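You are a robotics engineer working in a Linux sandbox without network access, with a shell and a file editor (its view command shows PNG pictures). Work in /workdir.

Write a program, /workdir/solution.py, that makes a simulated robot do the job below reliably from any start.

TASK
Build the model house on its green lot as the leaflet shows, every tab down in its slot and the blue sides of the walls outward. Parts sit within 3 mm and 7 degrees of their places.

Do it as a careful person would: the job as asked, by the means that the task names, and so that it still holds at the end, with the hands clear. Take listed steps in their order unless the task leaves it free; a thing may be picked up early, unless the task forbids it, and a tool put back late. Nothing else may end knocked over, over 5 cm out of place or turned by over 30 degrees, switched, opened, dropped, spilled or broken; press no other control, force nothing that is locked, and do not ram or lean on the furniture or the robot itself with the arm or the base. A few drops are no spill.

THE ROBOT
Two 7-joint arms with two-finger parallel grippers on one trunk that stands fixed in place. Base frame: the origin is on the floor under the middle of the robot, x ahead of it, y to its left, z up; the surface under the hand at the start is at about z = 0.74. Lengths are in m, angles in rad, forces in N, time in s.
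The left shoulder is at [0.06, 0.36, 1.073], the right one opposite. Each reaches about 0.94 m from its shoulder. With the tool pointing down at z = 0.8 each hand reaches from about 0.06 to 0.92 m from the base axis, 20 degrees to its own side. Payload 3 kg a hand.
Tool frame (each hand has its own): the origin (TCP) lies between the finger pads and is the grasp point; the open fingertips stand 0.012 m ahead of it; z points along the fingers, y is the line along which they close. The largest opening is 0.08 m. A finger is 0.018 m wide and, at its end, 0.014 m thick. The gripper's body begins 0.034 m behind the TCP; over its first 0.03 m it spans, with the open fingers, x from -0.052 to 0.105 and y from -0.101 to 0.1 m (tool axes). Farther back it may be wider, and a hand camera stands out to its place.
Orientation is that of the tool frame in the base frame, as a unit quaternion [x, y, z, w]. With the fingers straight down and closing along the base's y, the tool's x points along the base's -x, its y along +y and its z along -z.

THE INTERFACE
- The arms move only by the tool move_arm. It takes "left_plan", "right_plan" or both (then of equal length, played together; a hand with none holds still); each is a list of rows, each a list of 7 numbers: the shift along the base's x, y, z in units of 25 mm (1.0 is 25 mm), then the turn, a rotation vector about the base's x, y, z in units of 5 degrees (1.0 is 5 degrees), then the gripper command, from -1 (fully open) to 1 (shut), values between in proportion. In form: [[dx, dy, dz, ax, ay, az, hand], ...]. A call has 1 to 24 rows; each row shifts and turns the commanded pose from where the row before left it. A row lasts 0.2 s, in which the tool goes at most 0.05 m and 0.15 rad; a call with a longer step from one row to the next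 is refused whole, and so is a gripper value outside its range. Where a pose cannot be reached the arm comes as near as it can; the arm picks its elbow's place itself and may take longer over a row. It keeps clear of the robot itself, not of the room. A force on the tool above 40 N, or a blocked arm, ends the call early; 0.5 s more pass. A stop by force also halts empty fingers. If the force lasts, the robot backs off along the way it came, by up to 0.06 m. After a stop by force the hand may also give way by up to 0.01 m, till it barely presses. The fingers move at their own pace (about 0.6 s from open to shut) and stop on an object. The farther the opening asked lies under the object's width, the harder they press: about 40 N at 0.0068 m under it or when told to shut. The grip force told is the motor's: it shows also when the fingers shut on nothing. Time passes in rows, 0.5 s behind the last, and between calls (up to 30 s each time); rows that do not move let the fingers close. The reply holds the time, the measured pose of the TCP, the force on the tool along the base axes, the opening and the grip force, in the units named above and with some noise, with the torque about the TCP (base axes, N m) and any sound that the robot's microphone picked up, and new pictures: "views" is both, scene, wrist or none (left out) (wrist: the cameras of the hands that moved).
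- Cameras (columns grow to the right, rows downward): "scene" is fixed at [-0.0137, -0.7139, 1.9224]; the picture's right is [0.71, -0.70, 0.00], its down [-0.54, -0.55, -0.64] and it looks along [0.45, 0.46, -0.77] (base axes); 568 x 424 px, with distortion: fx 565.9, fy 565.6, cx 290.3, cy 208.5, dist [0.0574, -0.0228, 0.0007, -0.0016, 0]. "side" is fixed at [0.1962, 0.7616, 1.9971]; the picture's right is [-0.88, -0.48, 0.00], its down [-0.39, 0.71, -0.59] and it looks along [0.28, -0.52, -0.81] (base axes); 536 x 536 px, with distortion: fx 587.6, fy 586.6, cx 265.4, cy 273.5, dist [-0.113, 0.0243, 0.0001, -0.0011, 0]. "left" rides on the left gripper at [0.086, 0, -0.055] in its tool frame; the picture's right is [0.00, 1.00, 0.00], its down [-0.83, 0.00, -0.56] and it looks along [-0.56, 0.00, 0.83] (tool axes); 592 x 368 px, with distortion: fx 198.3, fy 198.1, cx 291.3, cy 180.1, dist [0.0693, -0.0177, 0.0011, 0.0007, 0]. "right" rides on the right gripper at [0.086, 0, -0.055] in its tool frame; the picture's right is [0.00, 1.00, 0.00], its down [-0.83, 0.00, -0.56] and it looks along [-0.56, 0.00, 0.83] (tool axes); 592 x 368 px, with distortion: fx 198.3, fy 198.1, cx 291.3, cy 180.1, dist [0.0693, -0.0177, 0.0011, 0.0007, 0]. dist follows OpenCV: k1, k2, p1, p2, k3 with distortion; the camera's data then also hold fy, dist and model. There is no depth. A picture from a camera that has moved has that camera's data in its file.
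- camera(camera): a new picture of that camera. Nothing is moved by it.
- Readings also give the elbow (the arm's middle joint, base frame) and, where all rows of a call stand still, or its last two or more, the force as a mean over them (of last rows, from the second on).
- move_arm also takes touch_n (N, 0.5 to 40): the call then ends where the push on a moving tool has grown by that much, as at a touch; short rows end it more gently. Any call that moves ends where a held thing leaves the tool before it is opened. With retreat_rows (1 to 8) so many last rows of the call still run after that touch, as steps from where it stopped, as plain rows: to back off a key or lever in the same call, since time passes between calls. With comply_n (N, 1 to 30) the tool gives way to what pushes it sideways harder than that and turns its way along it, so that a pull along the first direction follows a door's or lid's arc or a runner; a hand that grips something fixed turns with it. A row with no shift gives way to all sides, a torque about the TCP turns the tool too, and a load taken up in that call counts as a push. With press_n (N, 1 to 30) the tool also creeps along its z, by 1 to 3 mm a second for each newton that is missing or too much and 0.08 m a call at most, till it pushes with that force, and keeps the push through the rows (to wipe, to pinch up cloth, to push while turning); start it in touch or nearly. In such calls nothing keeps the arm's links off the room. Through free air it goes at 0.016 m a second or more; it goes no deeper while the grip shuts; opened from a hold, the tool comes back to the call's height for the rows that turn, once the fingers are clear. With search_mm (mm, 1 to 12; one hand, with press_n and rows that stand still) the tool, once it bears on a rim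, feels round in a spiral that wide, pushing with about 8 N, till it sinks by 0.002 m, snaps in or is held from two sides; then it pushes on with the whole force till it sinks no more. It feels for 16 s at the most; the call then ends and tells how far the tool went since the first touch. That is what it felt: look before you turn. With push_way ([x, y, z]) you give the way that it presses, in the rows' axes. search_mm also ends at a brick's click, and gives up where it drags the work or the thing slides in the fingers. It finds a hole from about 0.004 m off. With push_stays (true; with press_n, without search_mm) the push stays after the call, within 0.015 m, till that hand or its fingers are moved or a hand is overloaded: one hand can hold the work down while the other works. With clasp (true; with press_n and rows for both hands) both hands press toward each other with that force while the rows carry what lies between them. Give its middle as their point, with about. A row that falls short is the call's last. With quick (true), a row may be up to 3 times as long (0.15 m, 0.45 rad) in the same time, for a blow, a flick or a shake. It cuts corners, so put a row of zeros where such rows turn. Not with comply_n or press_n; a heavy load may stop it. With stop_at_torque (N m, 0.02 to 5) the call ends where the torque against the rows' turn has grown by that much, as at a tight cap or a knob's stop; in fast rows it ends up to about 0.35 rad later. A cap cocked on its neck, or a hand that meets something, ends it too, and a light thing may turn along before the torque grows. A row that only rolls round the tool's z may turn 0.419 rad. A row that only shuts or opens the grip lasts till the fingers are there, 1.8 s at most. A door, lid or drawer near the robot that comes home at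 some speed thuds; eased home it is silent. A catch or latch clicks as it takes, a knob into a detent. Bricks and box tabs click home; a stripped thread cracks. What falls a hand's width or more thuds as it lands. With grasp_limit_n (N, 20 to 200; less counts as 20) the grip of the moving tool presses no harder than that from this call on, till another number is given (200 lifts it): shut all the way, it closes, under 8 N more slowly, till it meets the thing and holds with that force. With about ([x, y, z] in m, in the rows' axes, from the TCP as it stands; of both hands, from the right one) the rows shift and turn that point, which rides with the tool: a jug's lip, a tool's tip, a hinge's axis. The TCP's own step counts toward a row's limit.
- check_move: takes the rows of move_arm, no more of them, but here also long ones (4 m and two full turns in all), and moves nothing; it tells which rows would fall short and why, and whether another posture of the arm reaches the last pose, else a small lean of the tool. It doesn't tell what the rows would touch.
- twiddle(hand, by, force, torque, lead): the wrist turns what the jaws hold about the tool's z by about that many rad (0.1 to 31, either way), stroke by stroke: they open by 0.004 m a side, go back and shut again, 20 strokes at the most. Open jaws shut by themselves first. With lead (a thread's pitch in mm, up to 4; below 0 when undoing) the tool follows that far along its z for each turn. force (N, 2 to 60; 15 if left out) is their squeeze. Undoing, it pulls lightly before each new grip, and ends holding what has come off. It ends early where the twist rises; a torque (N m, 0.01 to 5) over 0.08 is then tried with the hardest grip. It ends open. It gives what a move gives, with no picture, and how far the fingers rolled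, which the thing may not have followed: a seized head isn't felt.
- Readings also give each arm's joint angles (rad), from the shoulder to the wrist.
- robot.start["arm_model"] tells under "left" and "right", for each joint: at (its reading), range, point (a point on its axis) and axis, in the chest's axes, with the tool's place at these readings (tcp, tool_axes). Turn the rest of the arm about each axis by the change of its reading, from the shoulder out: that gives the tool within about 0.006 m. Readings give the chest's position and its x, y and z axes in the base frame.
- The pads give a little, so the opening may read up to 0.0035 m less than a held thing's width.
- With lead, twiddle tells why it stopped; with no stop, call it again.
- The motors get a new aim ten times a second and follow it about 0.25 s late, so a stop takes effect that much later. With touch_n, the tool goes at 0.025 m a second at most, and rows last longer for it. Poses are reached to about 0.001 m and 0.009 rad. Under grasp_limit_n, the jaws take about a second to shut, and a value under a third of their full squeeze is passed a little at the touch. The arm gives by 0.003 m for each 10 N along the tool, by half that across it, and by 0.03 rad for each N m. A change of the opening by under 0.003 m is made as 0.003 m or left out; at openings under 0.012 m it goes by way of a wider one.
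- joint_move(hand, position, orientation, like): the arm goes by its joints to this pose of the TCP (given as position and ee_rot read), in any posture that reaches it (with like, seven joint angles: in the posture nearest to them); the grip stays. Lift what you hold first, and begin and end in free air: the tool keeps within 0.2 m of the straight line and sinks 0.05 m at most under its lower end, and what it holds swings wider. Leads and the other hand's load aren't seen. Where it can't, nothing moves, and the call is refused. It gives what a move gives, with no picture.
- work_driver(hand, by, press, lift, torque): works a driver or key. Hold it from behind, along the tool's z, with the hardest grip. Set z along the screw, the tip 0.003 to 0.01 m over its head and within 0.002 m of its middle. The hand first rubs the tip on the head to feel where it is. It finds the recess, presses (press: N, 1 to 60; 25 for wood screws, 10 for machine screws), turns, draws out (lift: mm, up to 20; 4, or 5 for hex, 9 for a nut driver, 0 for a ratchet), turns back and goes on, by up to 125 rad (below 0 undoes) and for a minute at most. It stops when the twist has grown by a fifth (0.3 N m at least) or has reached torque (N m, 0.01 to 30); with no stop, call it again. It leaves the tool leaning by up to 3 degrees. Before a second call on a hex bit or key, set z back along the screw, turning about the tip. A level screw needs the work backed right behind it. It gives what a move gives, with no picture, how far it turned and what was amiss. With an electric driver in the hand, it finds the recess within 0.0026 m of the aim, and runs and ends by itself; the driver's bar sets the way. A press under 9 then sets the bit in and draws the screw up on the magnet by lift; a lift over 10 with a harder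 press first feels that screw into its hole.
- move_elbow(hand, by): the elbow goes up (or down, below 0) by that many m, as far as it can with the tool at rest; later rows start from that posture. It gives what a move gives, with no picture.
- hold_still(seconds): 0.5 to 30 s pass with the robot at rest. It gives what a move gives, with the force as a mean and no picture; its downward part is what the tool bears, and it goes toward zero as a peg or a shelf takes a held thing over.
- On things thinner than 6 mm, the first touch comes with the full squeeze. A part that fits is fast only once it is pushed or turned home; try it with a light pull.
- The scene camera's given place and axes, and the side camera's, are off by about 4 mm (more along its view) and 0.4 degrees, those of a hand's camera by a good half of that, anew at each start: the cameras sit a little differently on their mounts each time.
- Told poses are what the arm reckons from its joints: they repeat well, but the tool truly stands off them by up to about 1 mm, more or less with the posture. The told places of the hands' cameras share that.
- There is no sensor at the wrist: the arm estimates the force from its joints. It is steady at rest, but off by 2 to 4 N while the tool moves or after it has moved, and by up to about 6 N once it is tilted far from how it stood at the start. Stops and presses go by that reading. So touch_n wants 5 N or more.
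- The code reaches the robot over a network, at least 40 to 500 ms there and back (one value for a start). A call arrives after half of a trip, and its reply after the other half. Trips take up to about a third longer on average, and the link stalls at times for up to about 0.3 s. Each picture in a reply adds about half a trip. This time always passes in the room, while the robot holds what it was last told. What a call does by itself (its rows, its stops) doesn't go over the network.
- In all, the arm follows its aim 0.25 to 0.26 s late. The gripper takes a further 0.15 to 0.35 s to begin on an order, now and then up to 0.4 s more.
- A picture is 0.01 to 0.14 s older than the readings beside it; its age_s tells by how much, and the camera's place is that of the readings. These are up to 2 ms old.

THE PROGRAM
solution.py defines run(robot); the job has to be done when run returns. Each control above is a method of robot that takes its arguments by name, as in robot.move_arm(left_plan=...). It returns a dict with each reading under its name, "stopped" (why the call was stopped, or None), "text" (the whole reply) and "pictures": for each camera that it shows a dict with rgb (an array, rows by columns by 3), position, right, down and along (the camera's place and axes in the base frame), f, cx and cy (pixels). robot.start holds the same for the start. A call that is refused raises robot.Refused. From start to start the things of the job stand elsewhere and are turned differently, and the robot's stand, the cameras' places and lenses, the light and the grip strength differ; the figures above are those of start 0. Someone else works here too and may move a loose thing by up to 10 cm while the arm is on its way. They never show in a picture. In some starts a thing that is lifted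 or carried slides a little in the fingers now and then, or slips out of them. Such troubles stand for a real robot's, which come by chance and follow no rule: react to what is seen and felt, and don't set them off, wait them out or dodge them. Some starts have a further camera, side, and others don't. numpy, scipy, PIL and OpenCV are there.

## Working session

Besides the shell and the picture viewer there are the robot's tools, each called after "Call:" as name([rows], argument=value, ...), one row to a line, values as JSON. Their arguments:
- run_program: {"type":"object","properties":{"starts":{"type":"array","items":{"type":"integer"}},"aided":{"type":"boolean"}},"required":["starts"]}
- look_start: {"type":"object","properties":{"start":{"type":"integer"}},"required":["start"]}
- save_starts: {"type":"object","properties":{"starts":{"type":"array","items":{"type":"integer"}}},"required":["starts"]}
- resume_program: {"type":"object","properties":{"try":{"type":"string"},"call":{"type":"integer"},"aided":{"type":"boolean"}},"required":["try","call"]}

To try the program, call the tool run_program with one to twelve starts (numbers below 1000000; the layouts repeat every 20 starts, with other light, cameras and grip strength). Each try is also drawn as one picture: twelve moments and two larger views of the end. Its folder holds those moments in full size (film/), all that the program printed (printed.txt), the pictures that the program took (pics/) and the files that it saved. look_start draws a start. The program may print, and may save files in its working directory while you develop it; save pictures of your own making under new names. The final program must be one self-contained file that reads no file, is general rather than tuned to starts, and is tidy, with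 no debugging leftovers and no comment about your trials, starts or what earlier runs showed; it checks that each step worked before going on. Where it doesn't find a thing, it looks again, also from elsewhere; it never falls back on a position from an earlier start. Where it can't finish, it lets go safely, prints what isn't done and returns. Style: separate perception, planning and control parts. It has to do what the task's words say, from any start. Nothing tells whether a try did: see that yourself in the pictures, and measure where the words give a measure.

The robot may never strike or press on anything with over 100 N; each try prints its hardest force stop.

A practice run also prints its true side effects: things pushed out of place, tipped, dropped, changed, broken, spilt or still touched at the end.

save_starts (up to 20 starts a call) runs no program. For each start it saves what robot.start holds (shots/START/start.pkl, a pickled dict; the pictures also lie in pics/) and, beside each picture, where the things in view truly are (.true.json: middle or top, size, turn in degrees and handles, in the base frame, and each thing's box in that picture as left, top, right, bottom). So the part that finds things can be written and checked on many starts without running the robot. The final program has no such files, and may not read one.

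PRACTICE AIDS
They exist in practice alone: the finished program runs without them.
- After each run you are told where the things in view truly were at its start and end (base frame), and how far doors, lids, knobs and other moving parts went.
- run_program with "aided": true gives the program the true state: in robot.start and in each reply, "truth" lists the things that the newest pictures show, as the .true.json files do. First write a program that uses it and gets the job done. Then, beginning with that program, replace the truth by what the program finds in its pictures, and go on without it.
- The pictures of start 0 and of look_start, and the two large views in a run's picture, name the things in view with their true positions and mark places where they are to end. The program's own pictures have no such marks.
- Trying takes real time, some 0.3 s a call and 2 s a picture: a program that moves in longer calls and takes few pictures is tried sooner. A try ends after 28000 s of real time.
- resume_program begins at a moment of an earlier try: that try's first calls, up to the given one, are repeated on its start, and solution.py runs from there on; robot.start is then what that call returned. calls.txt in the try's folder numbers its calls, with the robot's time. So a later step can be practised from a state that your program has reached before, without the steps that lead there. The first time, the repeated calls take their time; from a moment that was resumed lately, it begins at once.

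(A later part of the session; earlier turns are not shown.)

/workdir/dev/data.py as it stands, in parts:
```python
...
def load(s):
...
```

```bash
cd /workdir/dev; cat see.py | head -70; grep -n "" ../runs/024_start300/calls.txt | sed -n 305,322p | cut -c1-150
```

```text
"""see.py RUN scale w h name call[,call..]: state after each call, last two views with overlay, centred on the named (or held) part. Caches states."""
from replay import *
import functools
def states(run,calls):
    f=f'/tmp/{run}.states'; S=pickle.load(open(f,'rb')) if os.path.exists(f) else None
    if S is None:
        m=module(run); S={}; shots=[]
        class F(Fake):
            def __getattr__(s,name):
                g=Fake.__getattr__(s,name)
                def call(**k):
                    b=m._S.builder; W=b.world
                    S[s.n]=dict(poses=[t.pose for t in [W.stand,*W.bases,*W.parts]],table={k:v for k,v in vars(W.table).items() if k!="bases"},hands=[(h.name,h.eye.mount,h.eye.table_colour,h.part and W.parts.index(h.part),h.grasp,h.part_width,h.tool,h.width) for h in b.rig.hands],placed=len(b.placed))
                    return g(**k)
                return call
        try: m.run(F(run,10**9),open(os.devnull,'w'))
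        except Stop: pass
        pickle.dump(S,open(f,'wb'))
    return S
from data import *
def scene(run,n,pics=None):
    """world as believed after call n (just before n+1), with the views of the given calls"""
    S=states(run,0)[n]; w=World(); vars(w.table).update(S['table'])
    for t,p in zip([w.stand,*w.bases,*w.parts],S['poses']): t.pose=p
    eyes={}; w.held=None; w.S=S
    for name,mount,col,part,grasp,pw,tool,width in S['hands']:
        e=eyes[name]=Eye(); e.mount,e.table_colour=mount,col
        if part is not None: w.held,w.tool,w.hand,w.grasp,w.width=w.parts[part],tool,name,grasp,pw
    V=[]; rd=None
    for i,(name,k,r) in enumerate(records(run)):
        if i==0: w.arms=[Arm(h,r) for h in('left','right')]; A=dict(zip(('left','right'),w.arms))
        if name!='camera': rd=r
        elif i in (pics or (n-1,n)):
            h=k['camera']; o='left' if h=='right' else 'right'; w.truth=r.get('truth')
            V.append(View(eyes[h],r['pictures'][h],fingers(tool_of(rd,h),rd[h+'_gripper_width'])+A[o].shape(tool_of(rd,o),rd[o+'_gripper_width'],np.array(rd[o+'_joint angles'])),w.known(),w.table))
        if i>=n: break
    return w,V
if __name__=='__main__':
    run,sc,W,H,name=sys.argv[1:6]; ims=[]
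    for n in sys.argv[6:]:
        pics=list(map(int,n.split(','))); w,V=scene(run,pics[-1],pics if len(pics)>1 else None); p=w.held if name=='held' else w.parts[int(name)]
        ims+=[overlay(v,w.known(w.stand),float(sc),(p.middle,(int(W),int(H)))) for v in V]
    sheet(ims,min(4,len(ims)))
305:305 673.1 s move_arm
306:306 675.5 s move_arm
307:307 677.3 s move_arm
308:308 679.5 s move_arm
309:309 685.8 s move_arm
310:310 689.7 s move_arm
311:311 691.3 s move_arm
312:312 694.5 s move_arm
313:313 694.8 s camera
314:314 695.2 s camera
315:315 699.4 s move_arm
316:316 701.8 s move_arm
317:317 703.1 s move_arm
318:318 704.5 s move_arm
319:319 706.7 s move_arm
320:320 710.4 s move_arm
321:321 713.4 s move_arm
322:322 714.6 s move_arm
```

```bash
cd /workdir; sed -n 1,328p src/b_kit.py
```

```text
# =============================================================================================
# The kit: shapes, colours, grips and places
# =============================================================================================

(ANYTHING, TABLE, WHITE, BLUE, GLASS, RED, WOOD, FLOOR, LAWN, SOIL, SLOT, SLATE, PINK, LEAF, BARK,
 PAPER, BRICK) = range(17)

HALF_TURN = [np.eye(4), turn(EZ, np.pi)]
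ANY_TURN = [turn(EZ, k * 15 * DEG) for k in range(24)]
TAB_DEPTH = 8 * MM
LEANS = [turn(EX, lean * DEG) @ shift(0, 0, 3.5 * MM) for lean in (7, 10)]


class Polygon:
    """A flat convex patch of paint; its points run anticlockwise round its normal."""

    def __init__(self, points, normal, paint):
        spokes = points - points.mean(0)
        order = np.argsort(np.arctan2(spokes @ np.cross(normal, spokes[0]), spokes @ spokes[0]))
        self.points, self.normal, self.paint = points[order], np.asarray(normal, float), paint

    def covers(self, points):
        inward = np.cross(self.normal, np.roll(self.points, -1, 0) - self.points)
        inside = (points @ inward.T >= (inward * self.points).sum(1)).all(1)
        return inside & (np.abs((points - self.points[0]) @ self.normal) < 1e-6)


def decal(paint, normal, corners):
    return Polygon(np.unique(np.array(corners, float), axis=0) * MM, normal, paint)


def marking(paint, x, y, length, width):
    return decal(paint, EZ, box((x - length / 2, x + length / 2), (y - width / 2, y + width / 2), 0))


def hole(x, y):
    return decal(SLOT, EZ, np.array(lathe([(4.1, 0)], 12)) + (x, y, 0))


class Kind:
    """One kind of thing, in its own frame: the origin is on the plane it sits on, tabs point down.

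    twins:  the turns after which it looks and fits the same
    grips:  (point, closing axis, width) in millimetres
    tapers: grips where it narrows, which hold only with the whole pad
    berths: (kind's name, pose) of the slots it offers to other things
    entry:  the height over its seat from which its neighbours and its slot guide it
    leans:  poses short of its seat in which it may be let go, where the hand has no room otherwise
    """

    def __init__(self, name, solids, decals=(), twins=(np.eye(4),), grips=(), tapers=(), berths=(), entry=TAB_DEPTH,
                 leans=(), spacing=5 * MM):
        self.name, self.twins, self.grips, self.tapers, self.berths = name, np.array(twins), grips, tapers, berths
        self.entry, self.leans, self.is_round = entry, leans, len(twins) > 2
        self.body = Body(solids, spacing)
        self.faces = [Polygon(s.points[ring], s.planes[k, :3], s.paints[k])
                      for s in solids for k, ring in enumerate(s.faces)]
        self.decals = list(decals)

    @cached_property
    def outline(self):
        """Samples along every visible edge: point, direction, both faces' normals, paint, length."""
        rows = []
        spacing = np.clip(self.body.radius / 25, 2 * MM, 6 * MM)

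        def add(a, b, normal, beyond, paint, rounded):
            for point in along_line(a, b, spacing):
                length = np.linalg.norm(b - a) / max(1, round(np.linalg.norm(b - a) / spacing))
                rows.append(np.r_[point, unit(b - a), normal, beyond, paint, length, rounded])

        for solid in self.body.solids:
            for k, ring in enumerate(solid.faces):
                for a, b in zip(ring, np.roll(ring, -1)):
                    other = sum(solid.sides[min(a, b), max(a, b)]) - k
                    add(solid.points[a], solid.points[b], solid.planes[k, :3], solid.planes[other, :3],
                        solid.paints[k], solid.rounded)
        rows = np.array(rows)
        past_edge = rows[:, :3] + 0.3 * MM * np.cross(rows[:, 3:6], rows[:, 6:9]) - 0.05 * MM * rows[:, 6:9]
        past_other = rows[:, :3] - 0.3 * MM * np.cross(rows[:, 3:6], rows[:, 9:12]) - 0.05 * MM * rows[:, 9:12]
        exposed = (self.body.distance(past_edge) > 0) & ((self.body.distance(past_other) > 0) | (rows[:, 14] > 0))
        rows = list(rows[exposed])
        for patch in self.decals:
            for a, b in zip(patch.points, np.roll(patch.points, -1, 0)):
                add(a, b, patch.normal, -patch.normal, patch.paint, False)
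        rows = np.array(rows)
        return SimpleNamespace(point=rows[:, :3], tangent=rows[:, 3:6], normal=rows[:, 6:9], beyond=rows[:, 9:12],
                               paint=rows[:, 12].astype(int), length=rows[:, 13], rounded=rows[:, 14] > 0)

    @cached_property
    def skin(self):
        """Samples spread evenly over the surface, in random order, and from where each is seen."""
        count, rng = 1500, np.random.default_rng(0)
        fans = [(face, k) for face in self.faces for k in range(1, len(face.points) - 1)]
        triangles = np.array([face.points[[0, k, k + 1]] for face, k in fans])
        areas = np.cumsum(np.linalg.norm(np.cross(*np.moveaxis(triangles[:, 1:] - triangles[:, :1], 1, 0)), axis=1)) / 2
        steps = rng.permutation(count) + 0.5
        chosen = np.searchsorted(areas, steps / count * areas[-1])
        reach, side = np.sqrt(steps * 0.7548777 % 1), steps * 0.5698403 % 1
        weights = np.c_[1 - reach, reach * side, reach * (1 - side)]
        points = np.einsum('nk,nkd->nd', weights, triangles[chosen])
        normals = np.array([face.normal for face, _ in fans])[chosen]
        paints = np.array([face.paint for face, _ in fans])[chosen]
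        for patch in self.decals:
            paints[patch.covers(points)] = patch.paint
        bare = self.body.distance(points + 0.1 * MM * normals) > 0
        points, normals = points[bare], normals[bare]
        seen = np.array([(normals @ way < 0.05) | ~self.body.hides(points + 0.3 * MM * normals, 10 * way)
                         for way in SIGHT_LINES])
        return SimpleNamespace(point=points.astype(np.float32), normal=normals.astype(np.float32),
                               paint=paints[bare], seen=seen, area=areas[-1] * bare.mean())

    @cached_property
    def rests(self):
        """Orientations in which it can lie on a level surface, upright first."""
        hull = Solid(self.body.corners / MM)
        weight = self.skin.point.mean(0)
        downs = [-EZ]
        for plane, ring in zip(hull.planes, hull.faces):
            foot = weight - (weight @ plane[:3] + plane[3]) * plane[:3]
            face = Polygon(hull.points[ring], plane[:3], None)
            alike = self.twins[:, :3, :3] @ plane[:3] @ np.array(downs).T
            if face.covers(foot[None])[0] and alike.max() < np.cos(9 * DEG):
                downs.append(plane[:3])
        return [bring(down, -EZ) for down in downs]


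class Thing:
    """A thing of some kind; its pose is None while its whereabouts are not known."""

    def __init__(self, kind, at=None):
        self.kind, self.pose = kind, at

    @property
    def middle(self):
        return apply(self.pose, self.kind.body.middle)


SIGHT_LINES = sphere_points(80)


def nearest_twin(kind, seat, at):
    """Of the poses that are as good as this seat, the one nearest to a given pose."""
    if kind.is_round:
        return pose(bring(at[:3, 2], seat[:3, 2])[:3, :3] @ at[:3, :3], seat[:3, 3])
    return min(seat @ kind.twins, key=lambda twin: angle_between(twin, at))


def misfit(part, seat):
    """How far a part is from its seat: aside, above it at its highest, and turned."""
    seat = nearest_twin(part.kind, seat, part.pose)
    offsets = apply(part.pose, part.kind.body.corners) - apply(seat, part.kind.body.corners)
    return SimpleNamespace(aside=np.linalg.norm((part.pose - seat)[:2, 3]), rise=(part.pose - seat)[2, 3],
                           worst=np.linalg.norm(offsets, axis=1).max(), turned=angle_between(part.pose, seat))


def place(x, y, yaw=0, z=0):
    return flat_pose(x * MM, y * MM, z * MM, yaw * DEG)


def tab(x, length, width):
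    spans = [((x - length / 2 + inset, x + length / 2 - inset), width / 2 - inset, z)
             for inset, z in ((0, (-6.8, 0)), (1, (-8, -8)))]
    return Solid(box(*spans[0]) + box(*spans[1]), WOOD)


def siding(normal):
    return BLUE if normal[1] < -0.9 else WHITE


def window(x, width, z=(22, 44)):
    return decal(GLASS, -EY, box((x - width / 2, x + width / 2), (-3, -3), z))


def doorway(x):
    return [decal(WOOD, side * EY, box((x - 8, x + 8), (3 * side, 3 * side), (0, 38))) for side in (-1, 1)]


def wall_grips(xs, half_length, height, tabs, thickness=6):
    """Across the faces near every rim, and from the top edge to the bottom edge."""
    ends = [(side * (half_length - 7), z) for side in (-1, 1) for z in {height / 2, min(height / 2, 14)}]
    faces = [((x, 0, z), EY, thickness) for x, z in [(x, z) for x in xs for z in (height - 6, 5)] + ends]
    bottoms = [-8 if any(abs(x - middle) < length / 2 + 7 for middle, length in tabs) else 0 for x in xs]
    return faces + [((x, 0, (height + low) / 2), EZ, height - low) for x, low in zip(xs, bottoms)]


def round_grips(levels):
    return [((0, 0, z), spin[:3, 0], width) for z, width in levels for spin in ANY_TURN[:12]]


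def tree(name, crown, paint, levels, tapers=()):
    stem = [Solid(lathe(profile, 12), paint, rounded=True) for profile, paint in (
        ([(2.5, -8), (4, -6), (4, 0)], WOOD), ([(8, 0), (8, 1), (4, 6)], BARK), ([(4, 6), (4, crown[0][1] + 1)], BARK))]
    return Kind(name, stem + [Solid(lathe(crown), paint, rounded=True)], twins=ANY_TURN,
                grips=round_grips(levels), tapers=round_grips(tapers))


def outer_wall(name, tabs, decals):
    return Kind(name, [Solid(box(83.5, 3, (0, 55)), siding)] + [tab(x, length, 6) for x, length in tabs],
                decals, grips=wall_grips((0, -15, 15, -35, 35, -55, 55, -72, 72), 83.5, 55, tabs))


def roof_solids():
    def plate(x, near, far):
        return Solid([(a, y, 82 - 0.49 * abs(y) + up) for a in x for y in (near, far) for up in (0, 3.5)], SLATE)

    plates = [plate(x, side * near, side * 67) for side in (-1, 1) for x, near in (((-100, 90), 0), ((90, 100), 13))]
    ribs = [Solid([(x + side, y, z) for side in (-1.5, 1.5) for y, z in ((-30, 67.5), (30, 67.5), (0, 82.2))], WOOD)
            for x in (-81, 81)]
    return plates + ribs + [Solid(box(45, 7, (82, 98)), SLATE)]


HALL = Kind(
    'hall wall',
    [Solid(box(83.4, 3, (0, 25.5)), WHITE), tab(0, 100, 6)]
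    + [Solid(box(x, 3, (25.5, 52)), WHITE) for x in ((-83.4, -35.6), 28.4, (35.6, 83.4))],
    doorway(0), HALF_TURN, wall_grips((0, -15, 15, -55, 55, -72, 72), 83.4, 52, [(0, 100)]))
CROSS = Kind(
    'cross wall',
    [Solid(box(48.4, 3, (26, 52)), WHITE), tab(-27, 22, 6), tab(27, 22, 6)]
    + [Solid(box(x, 3, (0, 26)), WHITE) for x in ((-48.4, -3.6), (3.6, 48.4))],
    doorway(-27) + doorway(27), HALF_TURN, wall_grips((-19, 19, -28, 28, -38, 38), 48.4, 52, [(-27, 22), (27, 22)]),
    entry=26.5 * MM)
WINDOW_WALL = outer_wall('window wall', [(0, 120)], [window(x, 22) for x in (-55.5, 0, 55.5)])
DOOR_WALL = outer_wall('door wall', [(-45, 50), (45, 50)],
                       [window(-68.5, 14), window(35.5, 56, (16, 44)),
                        decal(RED, -EY, box((-43, -27), (-3, -3), (0, 39)))])
GABLE = Kind(
    'gable', [Solid(slab([(-55, 0), (55, 0), (55, 55), (0, 82), (-55, 55)], 3), siding), tab(0, 80, 6)],
    [window(-33, 18), window(33, 18)],
    grips=[((x, 0, z), EY, 6) for x in (0, -14, 14, -30, 30, -46, 46) for z in (75 - 0.49 * abs(x), 5)]
    + [((x, 0, z), EY, 6) for x in (-48, 48) for z in (28, 14)]
    + [((side * 47.6, 0, 23.6), unit([side * 0.232, 0, 1]), 69) for side in (-1, 1)])
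FENCE = Kind(
    'fence',
    [Solid(box(50, 2.5, z), WHITE) for z in ((0, 4), (14, 18))] + [tab(0, 80, 5)]
    + [Solid(box((x - 1.7, x + 1.7), 2.5, (4, 24)), WHITE) for x in np.linspace(-48.3, 48.3, 15)],
    twins=HALF_TURN, grips=wall_grips((0, -14, 14, -28, 28, -41, 41), 50, 24, [(0, 80)], 5), leans=LEANS)
CHIMNEY = Kind(
    'chimney', [Solid(box(9, 12, (0, 104)), BRICK), tab(0, 12, 18)], twins=HALF_TURN,
    grips=[((0, 0, z), axis, width) for z in (96, 84, 68, 50, 30, 12) for axis, width in ((EX, 18), (EY, 24))])
PORCH = Kind(
    'porch',
    [Solid(box(20, 11, (0, 4)), WHITE), Solid(box(21, 11, (39, 45)), WHITE), tab(0, 28, 12)]
    + [Solid(box(x, 10, (4, 39)), WHITE) for x in ((-19, -15), (15, 19))],
    twins=HALF_TURN,
    grips=[((0, y, 41), EX, 42) for y in (0, -5, 5)]
    + [((0, 0, 21), EX, 38), ((0, 0, 3), EX, 40), ((0, 0, 18.5), EZ, 53)]
    + [((x, 0, z), EY, 22) for x in (0, -13, 13) for z in (41, 3)])
SIGN = Kind(
    'sign',
    [Solid(box(17, 7, (0, 3)), BARK), tab(0, 28, 8), Solid(box((-14.5, -9), 2.5, (3, 48.7)), WHITE),
     Solid(box((-9, 22.2), 2.5, (39, 44)), WHITE), Solid(box((-6, 22.2), 1.5, (18.4, 39)), RED)],
    grips=[((3.85, 0, z), EX, 37) for z in (38, 28)] + [((x, 0, 39), EY, 5) for x in (-4, 12)]
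    + [((-12, 0, z), EY, 5) for z in (24, 44.5)]
    + [((0, 0, 1), EX, 34), ((0, 0, 1), EY, 14), ((4, 0, 18), EZ, 52)], leans=LEANS)
CHERRY = tree('cherry tree', [(9.2, 18), (16.5, 22.4), (21, 32.3), (21, 42.4), (15.8, 53.9), (5, 60.2)], PINK,
              [(38, 42)])
CYPRESS = tree('cypress', [(8.3, 12), (13.1, 22), (13.1, 50), (9.5, 70), (1.8, 88)], LEAF,
               [(44, 26), (36, 26), (26, 26), (54, 26)], [(62, 25), (66, 24), (70, 22)])
ROOF = Kind(
    'roof', roof_solids(),
    grips=[((x, 0, 93), EY, 14) for x in (0, -18, 18, -34, 34)]
    + [((x, side * y, 83.75 - 0.49 * y), unit([0, side * 0.49, 1]), 3.2)
       for x, y in ((0, 60), (-55, 60), (55, 60), (-92, 45), (92, 45)) for side in (-1, 1)]
    + [((x, 0, 72), EX, 3) for x in (-81, 81)], entry=29 * MM)

# The leaflet's steps in order: the part, its place on the lot, and the side (x, y in the lot's
# frame) from which it is brought in so that it does not graze its neighbours on the way down.
LEAFLET_STEPS = [
    (HALL, place(-10, 30), (0, 0)),
    (CROSS, place(-42, 30, 90), (0, 0)),
    (CROSS, place(22, 30, 90), (0, 0)),
    (WINDOW_WALL, place(-10, 82, 180), (0, 1)),
    (DOOR_WALL, place(-10, -22), (0, -1)),
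    (GABLE, place(-97, 30, -90), (-1, 0)),
    (GABLE, place(77, 30, 90), (1, 0)),
    (PORCH, place(-45, -38), (0, -1)),
    (CHIMNEY, place(90.5, 30), (1, 0)),
    (ROOF, place(-10, 30, z=1.5), (0, 0)),
    (CHERRY, place(120, -60), (0, 0)),
    (CYPRESS, place(-128, 70), (-0.6, 0)),
    (CYPRESS, place(-128, 22), (-0.6, 0)),
    (SIGN, place(-114, -72), (0, 0)),
    (FENCE, place(30, -90), (0, 0)),
]

LOT_HEIGHT = 21.4 * MM
LOT = Kind(
    'lot', [Solid(box(150, 105, (-8, 0)), LAWN), Solid(box(152, 107, (-21.4, -8)), SOIL)],
    [marking(FLOOR, -10, 30, 180, 110), marking(WHITE, -45, -76.75, 24, 56.5)]
    + [marking(SLOT, *slot) for slot in (
        (-10, 30, 100, 6), (-42, 57, 6, 22), (22, 57, 6, 22), (-42, 3, 6, 22), (22, 3, 6, 22), (-10, 82, 120, 6),
        (-55, -22, 50, 6), (35, -22, 50, 6), (-97, 30, 6, 80), (77, 30, 6, 80), (90.5, 30, 12, 18),
        (-45, -38, 28, 12), (-114, -72, 28, 8), (30, -90, 80, 5))]
    + [hole(-128, 70), hole(-128, 22), hole(120, -60)],
    berths=[(kind.name, at) for kind, at, _ in LEAFLET_STEPS])

RACK_ORDER = [HALL, CROSS, CROSS, WINDOW_WALL, DOOR_WALL, GABLE, GABLE, FENCE]
RACK_SLOTS = [place(0, (k - 3.5) * 34) for k in range(len(RACK_ORDER))]
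RACK = Kind('rack', [Solid(box(89, 138, (-16, 0)), WOOD)], twins=HALF_TURN,
            berths=[(kind.name, slot) for kind in dict.fromkeys(RACK_ORDER) for slot in RACK_SLOTS])
STRIP = Kind('strip', [Solid(box(150, 30, (-16, 0)), WOOD)],
             [marking(SLOT, -72, 0, 12, 28), marking(SLOT, 134, 11, 8, 28), hole(-16, 0), hole(32, 0), hole(86, 0)],
             berths=[('chimney', place(-125, 0)), ('porch', place(-72, 0, 90))]
             + [(name, place(x, 0)) for name in ('cherry tree', 'cypress') for x in (-16, 32, 86)])
STAND = Kind('leaflet', [Solid(slab([(-150, 0), (-150, 4), (0, 263), (150, 4), (150, 0)], 210), PAPER)],
             twins=HALF_TURN, spacing=15 * MM)
SHEET_FOOT = Kind('foot of the leaflet', [Solid(slab([(-150, 4), (-149, 4), (-105, 82), (-104, 82)], 210), PAPER)])

# The robot's own shape. The hand is in the tool frame; a finger's frame is on its pad; the wrist's
# z is the sixth joint's axis; a limb's z runs from its far joint back to its near one.
PALM = Kind('hand', [Solid(corners, ANYTHING) for corners in (
    box(17, 101, (-100, -34)), box(17, 60, (-34, -34)) + box(32, 45, (-105, -85)), box((-52, -17), 16, (-80, -45)),
    box((76, 110), 15, (-84, -50)), slab([(30, -100), (30, -84), (80, -64), (80, -84)], 15),
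    lathe([(46, -260), (46, -105)], 10), lathe([(88, -156), (88, -112)], 10))], spacing=8 * MM)
FINGER = Kind('finger', [Solid(corners, ANYTHING) for corners in (
    box(9, (0, 14), (-6, 12)), box(9, (0, 14), (-6, -6)) + box(10.5, (10, 26), (-22, -22)),
    box(10.5, (10, 26), (-34, -22)))], spacing=4 * MM)
WRIST = Kind('wrist', [Solid(lathe([(40, -110), (60, -55), (60, 55), (40, 110)], 10), ANYTHING)], spacing=20 * MM)
LIMB = Kind('limb', [Solid(lathe([(55, 0), (68, 120), (68, 400), (40, 450)], 10), ANYTHING)], spacing=20 * MM)

CAMERA_ON_TOOL = shift(0.086, 0, -0.055) @ turn(EY, -34.27 * DEG) @ turn(EZ, 90 * DEG)


def fingers(tool, opening):
    return [Thing(FINGER, tool @ side @ shift(0, opening / 2, 0)) for side in HALF_TURN]
```

```bash
cd /workdir/dev; ls ../runs/024_start300/pics | sed -n 1,200p | awk -F_ '{print}' | tr '\n' ' ' | cut -c1-2500; cat replay.py; cat data.py | head -60
```

```text
000_left.json 000_left.png 000_right.json 000_right.png 000_scene.json 000_scene.png 000_side.json 000_side.png 002_left.json 002_left.png 003_right.json 003_right.png 005_left.json 005_left.png 007_right.json 007_right.png 009_left.json 009_left.png 010_right.json 010_right.png 013_left.json 013_left.png 014_right.json 014_right.png 018_left.json 018_left.png 022_left.json 022_left.png 024_left.json 024_left.png 029_right.json 029_right.png 033_right.json 033_right.png 036_right.json 036_right.png 042_left.json 042_left.png 046_left.json 046_left.png 050_left.json 050_left.png 059_left.json 059_left.png 060_right.json 060_right.png 065_left.json 065_left.png 066_right.json 066_right.png 070_left.json 070_left.png 071_right.json 071_right.png 077_left.json 077_left.png 080_left.json 080_left.png 083_left.json 083_left.png 097_left.json 097_left.png 100_left.json 100_left.png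 102_left.json 102_left.png 104_left.json 104_left.png 107_left.json 107_left.png 110_left.json 110_left.png 121_left.json 121_left.png 122_right.json 122_right.png 127_left.json 127_left.png 128_right.json 128_right.png 131_left.json 131_left.png 132_right.json 132_right.png 138_left.json 138_left.png 141_left.json 141_left.png 145_left.json 145_left.png 154_left.json 154_left.png 155_right.json 155_right.png 161_left.json 161_left.png 162_right.json 162_right.png 165_left.json 165_left.png 166_right.json 166_right.png 172_left.json 172_left.png 174_left.json 174_left.png 177_left.json 177_left.png 191_left.json 191_left.png 193_left.json 193_left.png 196_left.json 196_left.png 198_left.json 198_left.png 201_left.json 201_left.png 204_left.json 204_left.png 213_left.json 213_left.png 214_right.json 214_right.png 218_left.json 218_left.png 219_right.json 219_right.png 223_left.json 223_left.png 224_right.json 224_right.png 229_left.json 229_left.png 231_left.json 231_left.png 235_left.json 235_left.png 243_left.json 243_left.png 244_right.json 244_right.png 249_left.json 249_left.png 250_right.json 250_right.png 253_left.json 253_left.png 254_right.json 254_right.png 259_left.json 259_left.png 262_left.json 262_left.png 266_left.json 266_left.png 279_left.json 279_left.png 281_left.json 281_left.png 283_left.json 283_left.png 285_left.json 285_left.png 287_left.json 287_left.png 291_left.json 291_left.png 300_left.json 300_left.png 301_right.json 301_right.png 306_left.json 306_left.png 307_right.json 307_right.png 310_left.json 310_left.png 311_right.json 311_right.png 315_left.json 31
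"""replay.py RUN: replays a recorded try through the current sources; use replay(run, stop_at) from scripts."""
import os,sys,pickle,types
os.environ['OMP_NUM_THREADS']=os.environ['OPENBLAS_NUM_THREADS']='1'
import cv2,numpy as np
class Stop(BaseException): pass
def records(run):
    f=open(f'/workdir/runs/{run}/rec.pkl','rb')
    while True:
        try: name,k,r=pickle.load(f)
        except EOFError: return
        r.setdefault('text','')
        for p in r["pictures"].values(): p["rgb"]=cv2.imdecode(p["rgb"],1)
        yield name,k,r
class Fake:
    class Refused(Exception): pass
    def __init__(s,run,stop): s.it=records(run); s.start=next(s.it)[2]; s.n=0; s.stop=stop
    def __getattr__(s,name):
        def call(**k):
            s.n+=1
            if s.n>s.stop: raise Stop
            n,kk,r=next(s.it,(None,)*3)
            if n!=name or set(kk)!=set(k): print('DIVERGED at',s.n,n,name); raise Stop
            return r
        return call
def module(run,own=True):
    m=types.ModuleType('m'); src=open(f'/workdir/runs/{run}/solution.py').read() if own else open('/workdir/dev/sol.py').read()+open('/workdir/dev/hooks.py').read()
    exec(compile(src,f'/workdir/runs/{run}/solution.py' if own else 'sol','exec'),m.__dict__); return m
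def replay(m,run,stop=10**9,log=None):
    try: m.run(Fake(run,stop),log or open(os.devnull,'w'))
    except Stop: pass
    return m._S.builder
if __name__=='__main__':
    replay(module(sys.argv[1],len(sys.argv)<3),sys.argv[1],log=sys.stdout)
import pickle,sys,time
sys.path.insert(0,'/workdir/dev')
from sol import *
import sol
np.set_printoptions(precision=2,suppress=True,linewidth=170)
KINDS=[LOT,HALL,CROSS,CROSS,WINDOW_WALL,DOOR_WALL,GABLE,GABLE,FENCE,CHIMNEY,PORCH,CYPRESS,CYPRESS,CHERRY,SIGN,ROOF]
def tool_of(rd,h): return pose(Rotation.from_quat(rd[h+'_ee_rot']).as_matrix(),rd[h+'_position'])
def load(s):
    TT,AM,L=pickle.load(open(f'/workdir/runs/007_start{s}/log.pkl','rb'))
    eyes={h:Eye() for h in('left','right')}; V=[]; table=Table([])
    for tag,h,rd,p in L:
        p=dict(p); p['rgb']=cv2.imdecode(p['rgb'],1); o='left' if h=='right' else 'right'
        parts=fingers(tool_of(rd,h),rd[h+'_gripper_width'])+fingers(tool_of(rd,o),.08)+[Thing(PALM,tool_of(rd,o))]
        v=View(eyes[h],p,parts,[],table); v.tag=tag; v.hand=h; V.append(v)
    table.find_edges(V[:8]); things=[]
    for k,t in zip(KINDS,TT):
        R=turn(EZ,t['yaw']*DEG); T=shift(t['centre'])@R@shift(-k.body.middle); th=Thing(k,T); th.truth=t; things.append(th)
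    return eyes,V,things
def overlay(v,things,scale=1,box=None):
    v.expect([]); c=v.backdrop.copy().draw([t for t in things if t.pose is not None],v.camera)
    im=cv2.resize(v.rgb[:,:,::-1],None,fx=scale,fy=scale,interpolation=cv2.INTER_CUBIC)
    for t in things:
        if t.pose is None: continue
        e=match_edges(v,t,c,2)
        if e is None: continue
        px=v.pixels(apply(inverse(v.camera),e.point))
        for p,m,s in zip(px,e.miss,e.sure):
            q=((p+.5)*scale-.5).round().astype(int)
            if 0<=q[0]<im.shape[1] and 0<=q[1]<im.shape[0]: im[q[1],q[0]]=(0,255,255) if abs(m)<1 and s>.5 else (0,0,255)
    if box is not None:
        c=(v.pixels(apply(inverse(v.camera),box[0]))*scale); im=cv2.getRectSubPix(im,box[1],tuple(np.round(c)+(np.array(box[1])%2==0)*.5))
    return im[::-1,::-1].copy()
def sheet(ims,cols,name='/workdir/v/a.png'):
    ims=list(ims)
    while len(ims)%cols: ims.append(ims[0]*0)
    cv2.imwrite(name,np.vstack([np.hstack(ims[i:i+cols]) for i in range(0,len(ims),cols)]))
def rectify(v,T,xr,yr,res,grid=10,ax=(0,1),off=0):
    a=np.arange(xr[0],xr[1],res); b=np.arange(yr[1],yr[0],-res); A,B=np.meshgrid(a,b); X=np.full(A.shape+(3,),off*MM); X[...,ax[0]]=A*MM; X[...,ax[1]]=B*MM
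    p=v.pixels(apply(inverse(v.camera)@T,X)).astype(np.float32); im=cv2.remap(v.rgb,p,None,cv2.INTER_CUBIC)[:,:,::-1].copy()
    if grid:
        ov=im.copy()
        for g in range(int(np.ceil(xr[0]/grid))*grid,int(xr[1]),grid):
            x=int(round((g-xr[0])/res)); cv2.line(ov,(x,0),(x,im.shape[0]),(0,255,255),1)
            if g%(2*grid)==0: cv2.putText(im,str(g),(x+1,12),0,0.4,(0,0,255),1)
        for g in range(int(np.ceil(yr[0]/grid))*grid,int(yr[1]),grid):
            y=int(round((yr[1]-g)/res)); cv2.line(ov,(0,y),(im.shape[1],y),(0,255,255),1)
            if g%(2*grid)==0: cv2.putText(im,str(g),(1,y-1),0,0.4,(0,0,255),1)
        im=cv2.addWeighted(im,0.75,ov,0.25,0)
    return im
def calibrate(eyes,V,things):
    lot=things[0]; W=V[:14]
    for v in W: v.expect([t for t in things[1:] if t.truth['tilt']<5])
    m={e:Freedom(np.eye(4),(2,2,4),.35) for e in eyes.values()}
    adjust({lot:Freedom(lot.pose,(5,5,2),(.1,.1,3))},W,(6,5,4,3,2,2),{v:Freedom(np.eye(4),.3,.08) for v in W},m)
    return m
def load_world(s):
    P,T=pickle.load(open(f'/workdir/dev/world{s}.pkl','rb')); w=World(); vars(w.table).update(T)
    for t,p in zip([w.stand,*w.bases,*w.parts],P): t.pose=p
    return w
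```

```bash
cd /workdir/dev; time python see.py 024_start300 2 640 480 held 314 325 348 && echo ok
```

```text
GAVE UP gable the fingers did not close on the gable
not done: gable, porch, chimney, roof, cherry tree, cypress, cypress, sign, fence
calls 496 sim 1118 cpu 81
ok
real	1m24.622s
user	1m23.399s
sys	0m0.999s
```

View /workdir/v/a.png

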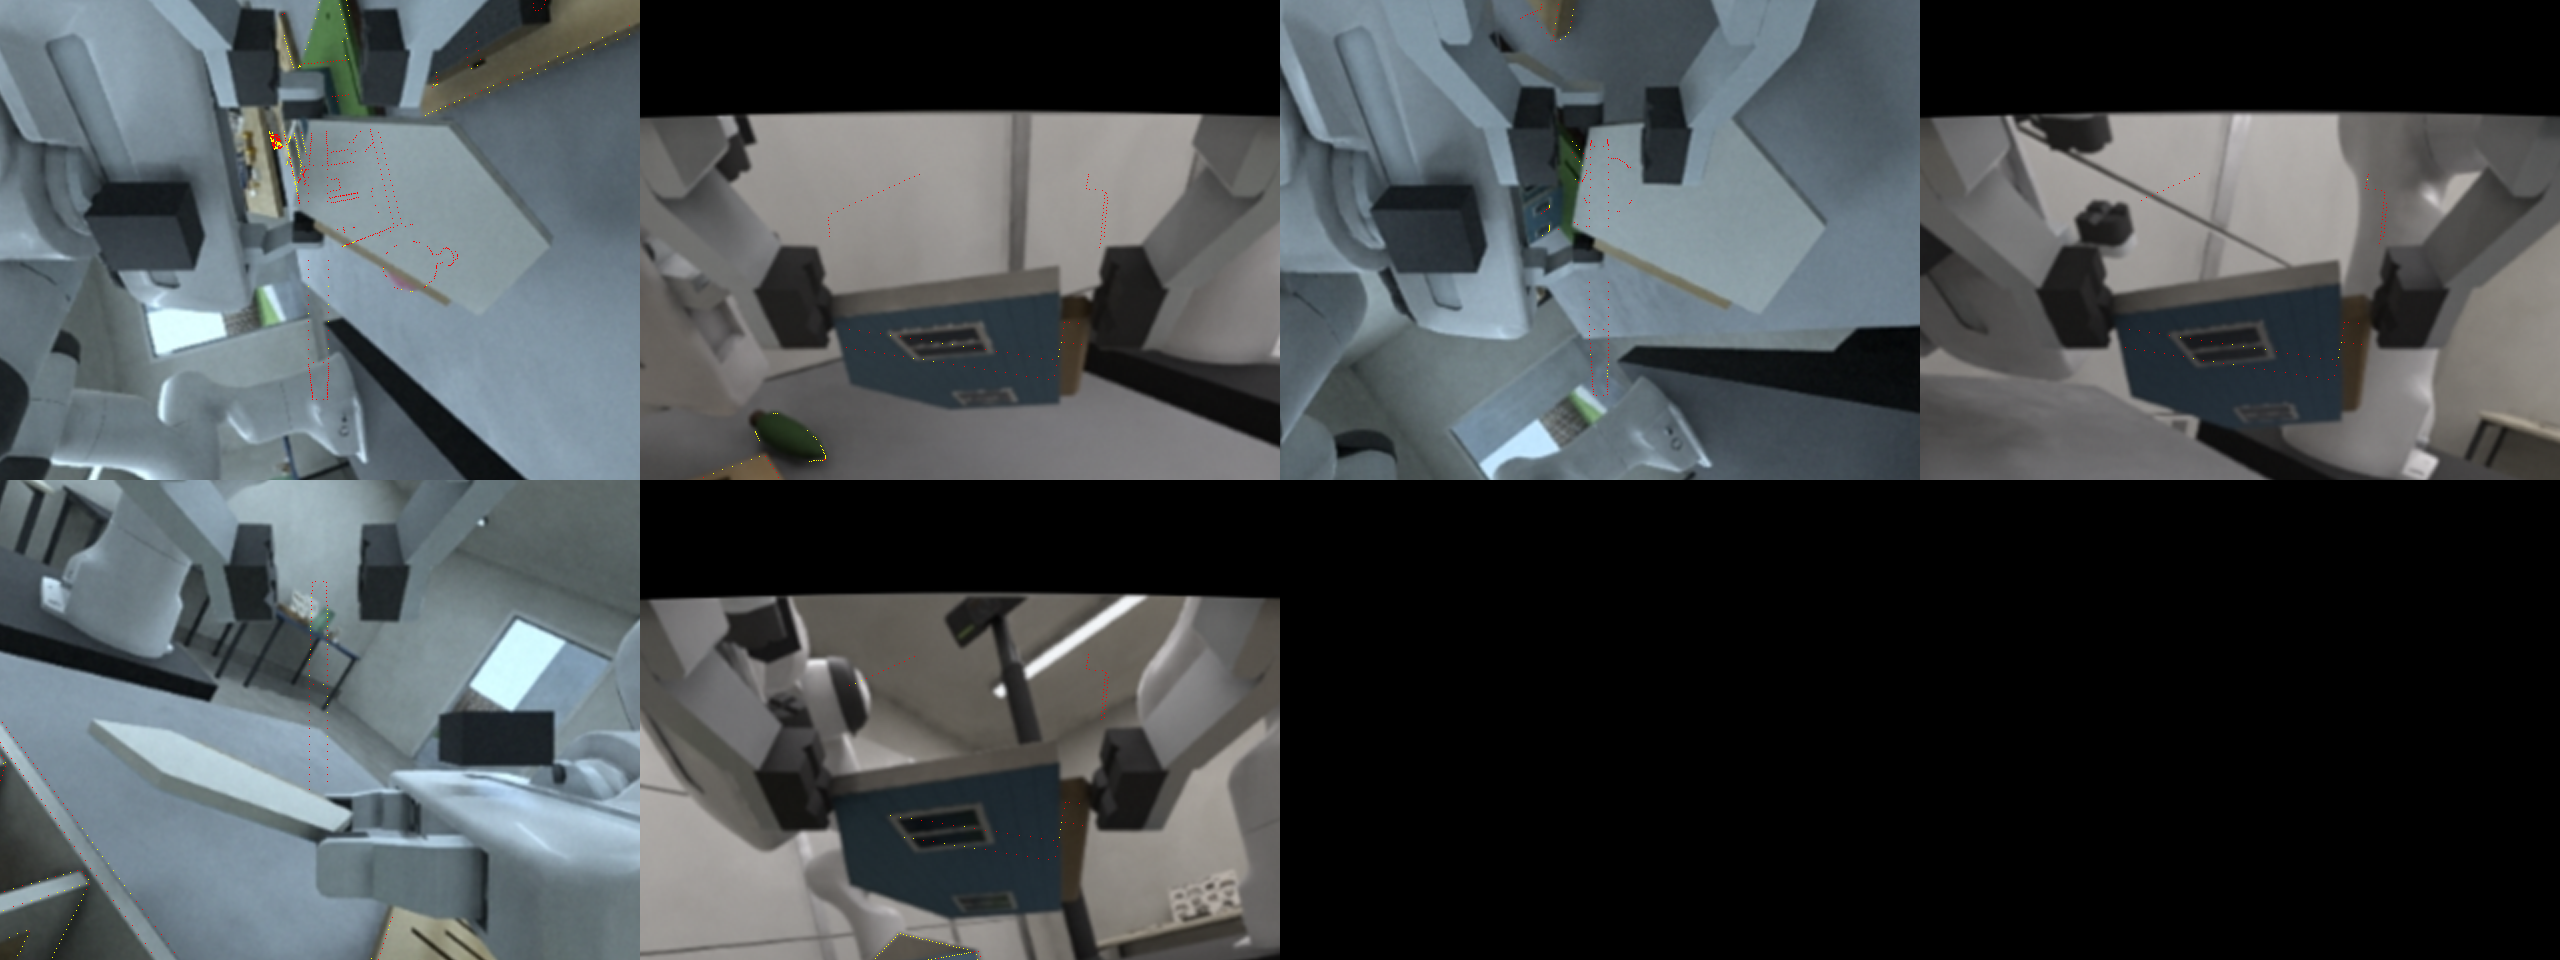

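```bash
cd /workdir/dev; cat > track.py <<'E'
"""track.py RUN name: true place of a thing over the calls of an aided run"""
import sys,pickle,numpy as np
f=open(f'/workdir/runs/{sys.argv[1]}/rec.pkl','rb'); last=None; i=-1
while True:
    try: name,k,r=pickle.load(f)
    except EOFError: break
    i+=1
    if name!='camera': continue
    c=[t for t in r.get('truth') or [] if sys.argv[2] in t['name']]
    if c:
        now=np.array([t['centre'] for t in c])*1e3
        if last is None or now.shape!=last.shape or np.abs(now-last).max()>1: print(i,now.round(1).tolist(),[t.get('tilt') for t in c])
        last=now
E
python track.py 024_start300 chimney; echo; python track.py 024_start301 chimney
```

```text
2 [[565.0, -160.0, 804.0]] [0]
313 [[565.0, -216.0, 765.0]] [90]

2 [[588.0, -211.0, 804.0]] [0]
572 [[783.0, -86.0, 773.0]] [90]
593 [[509.0, -107.0, 890.0]] [158]
605 [[724.0, -95.0, 839.0]] [180]
610 [[722.0, -80.0, 818.0]] [180]
```

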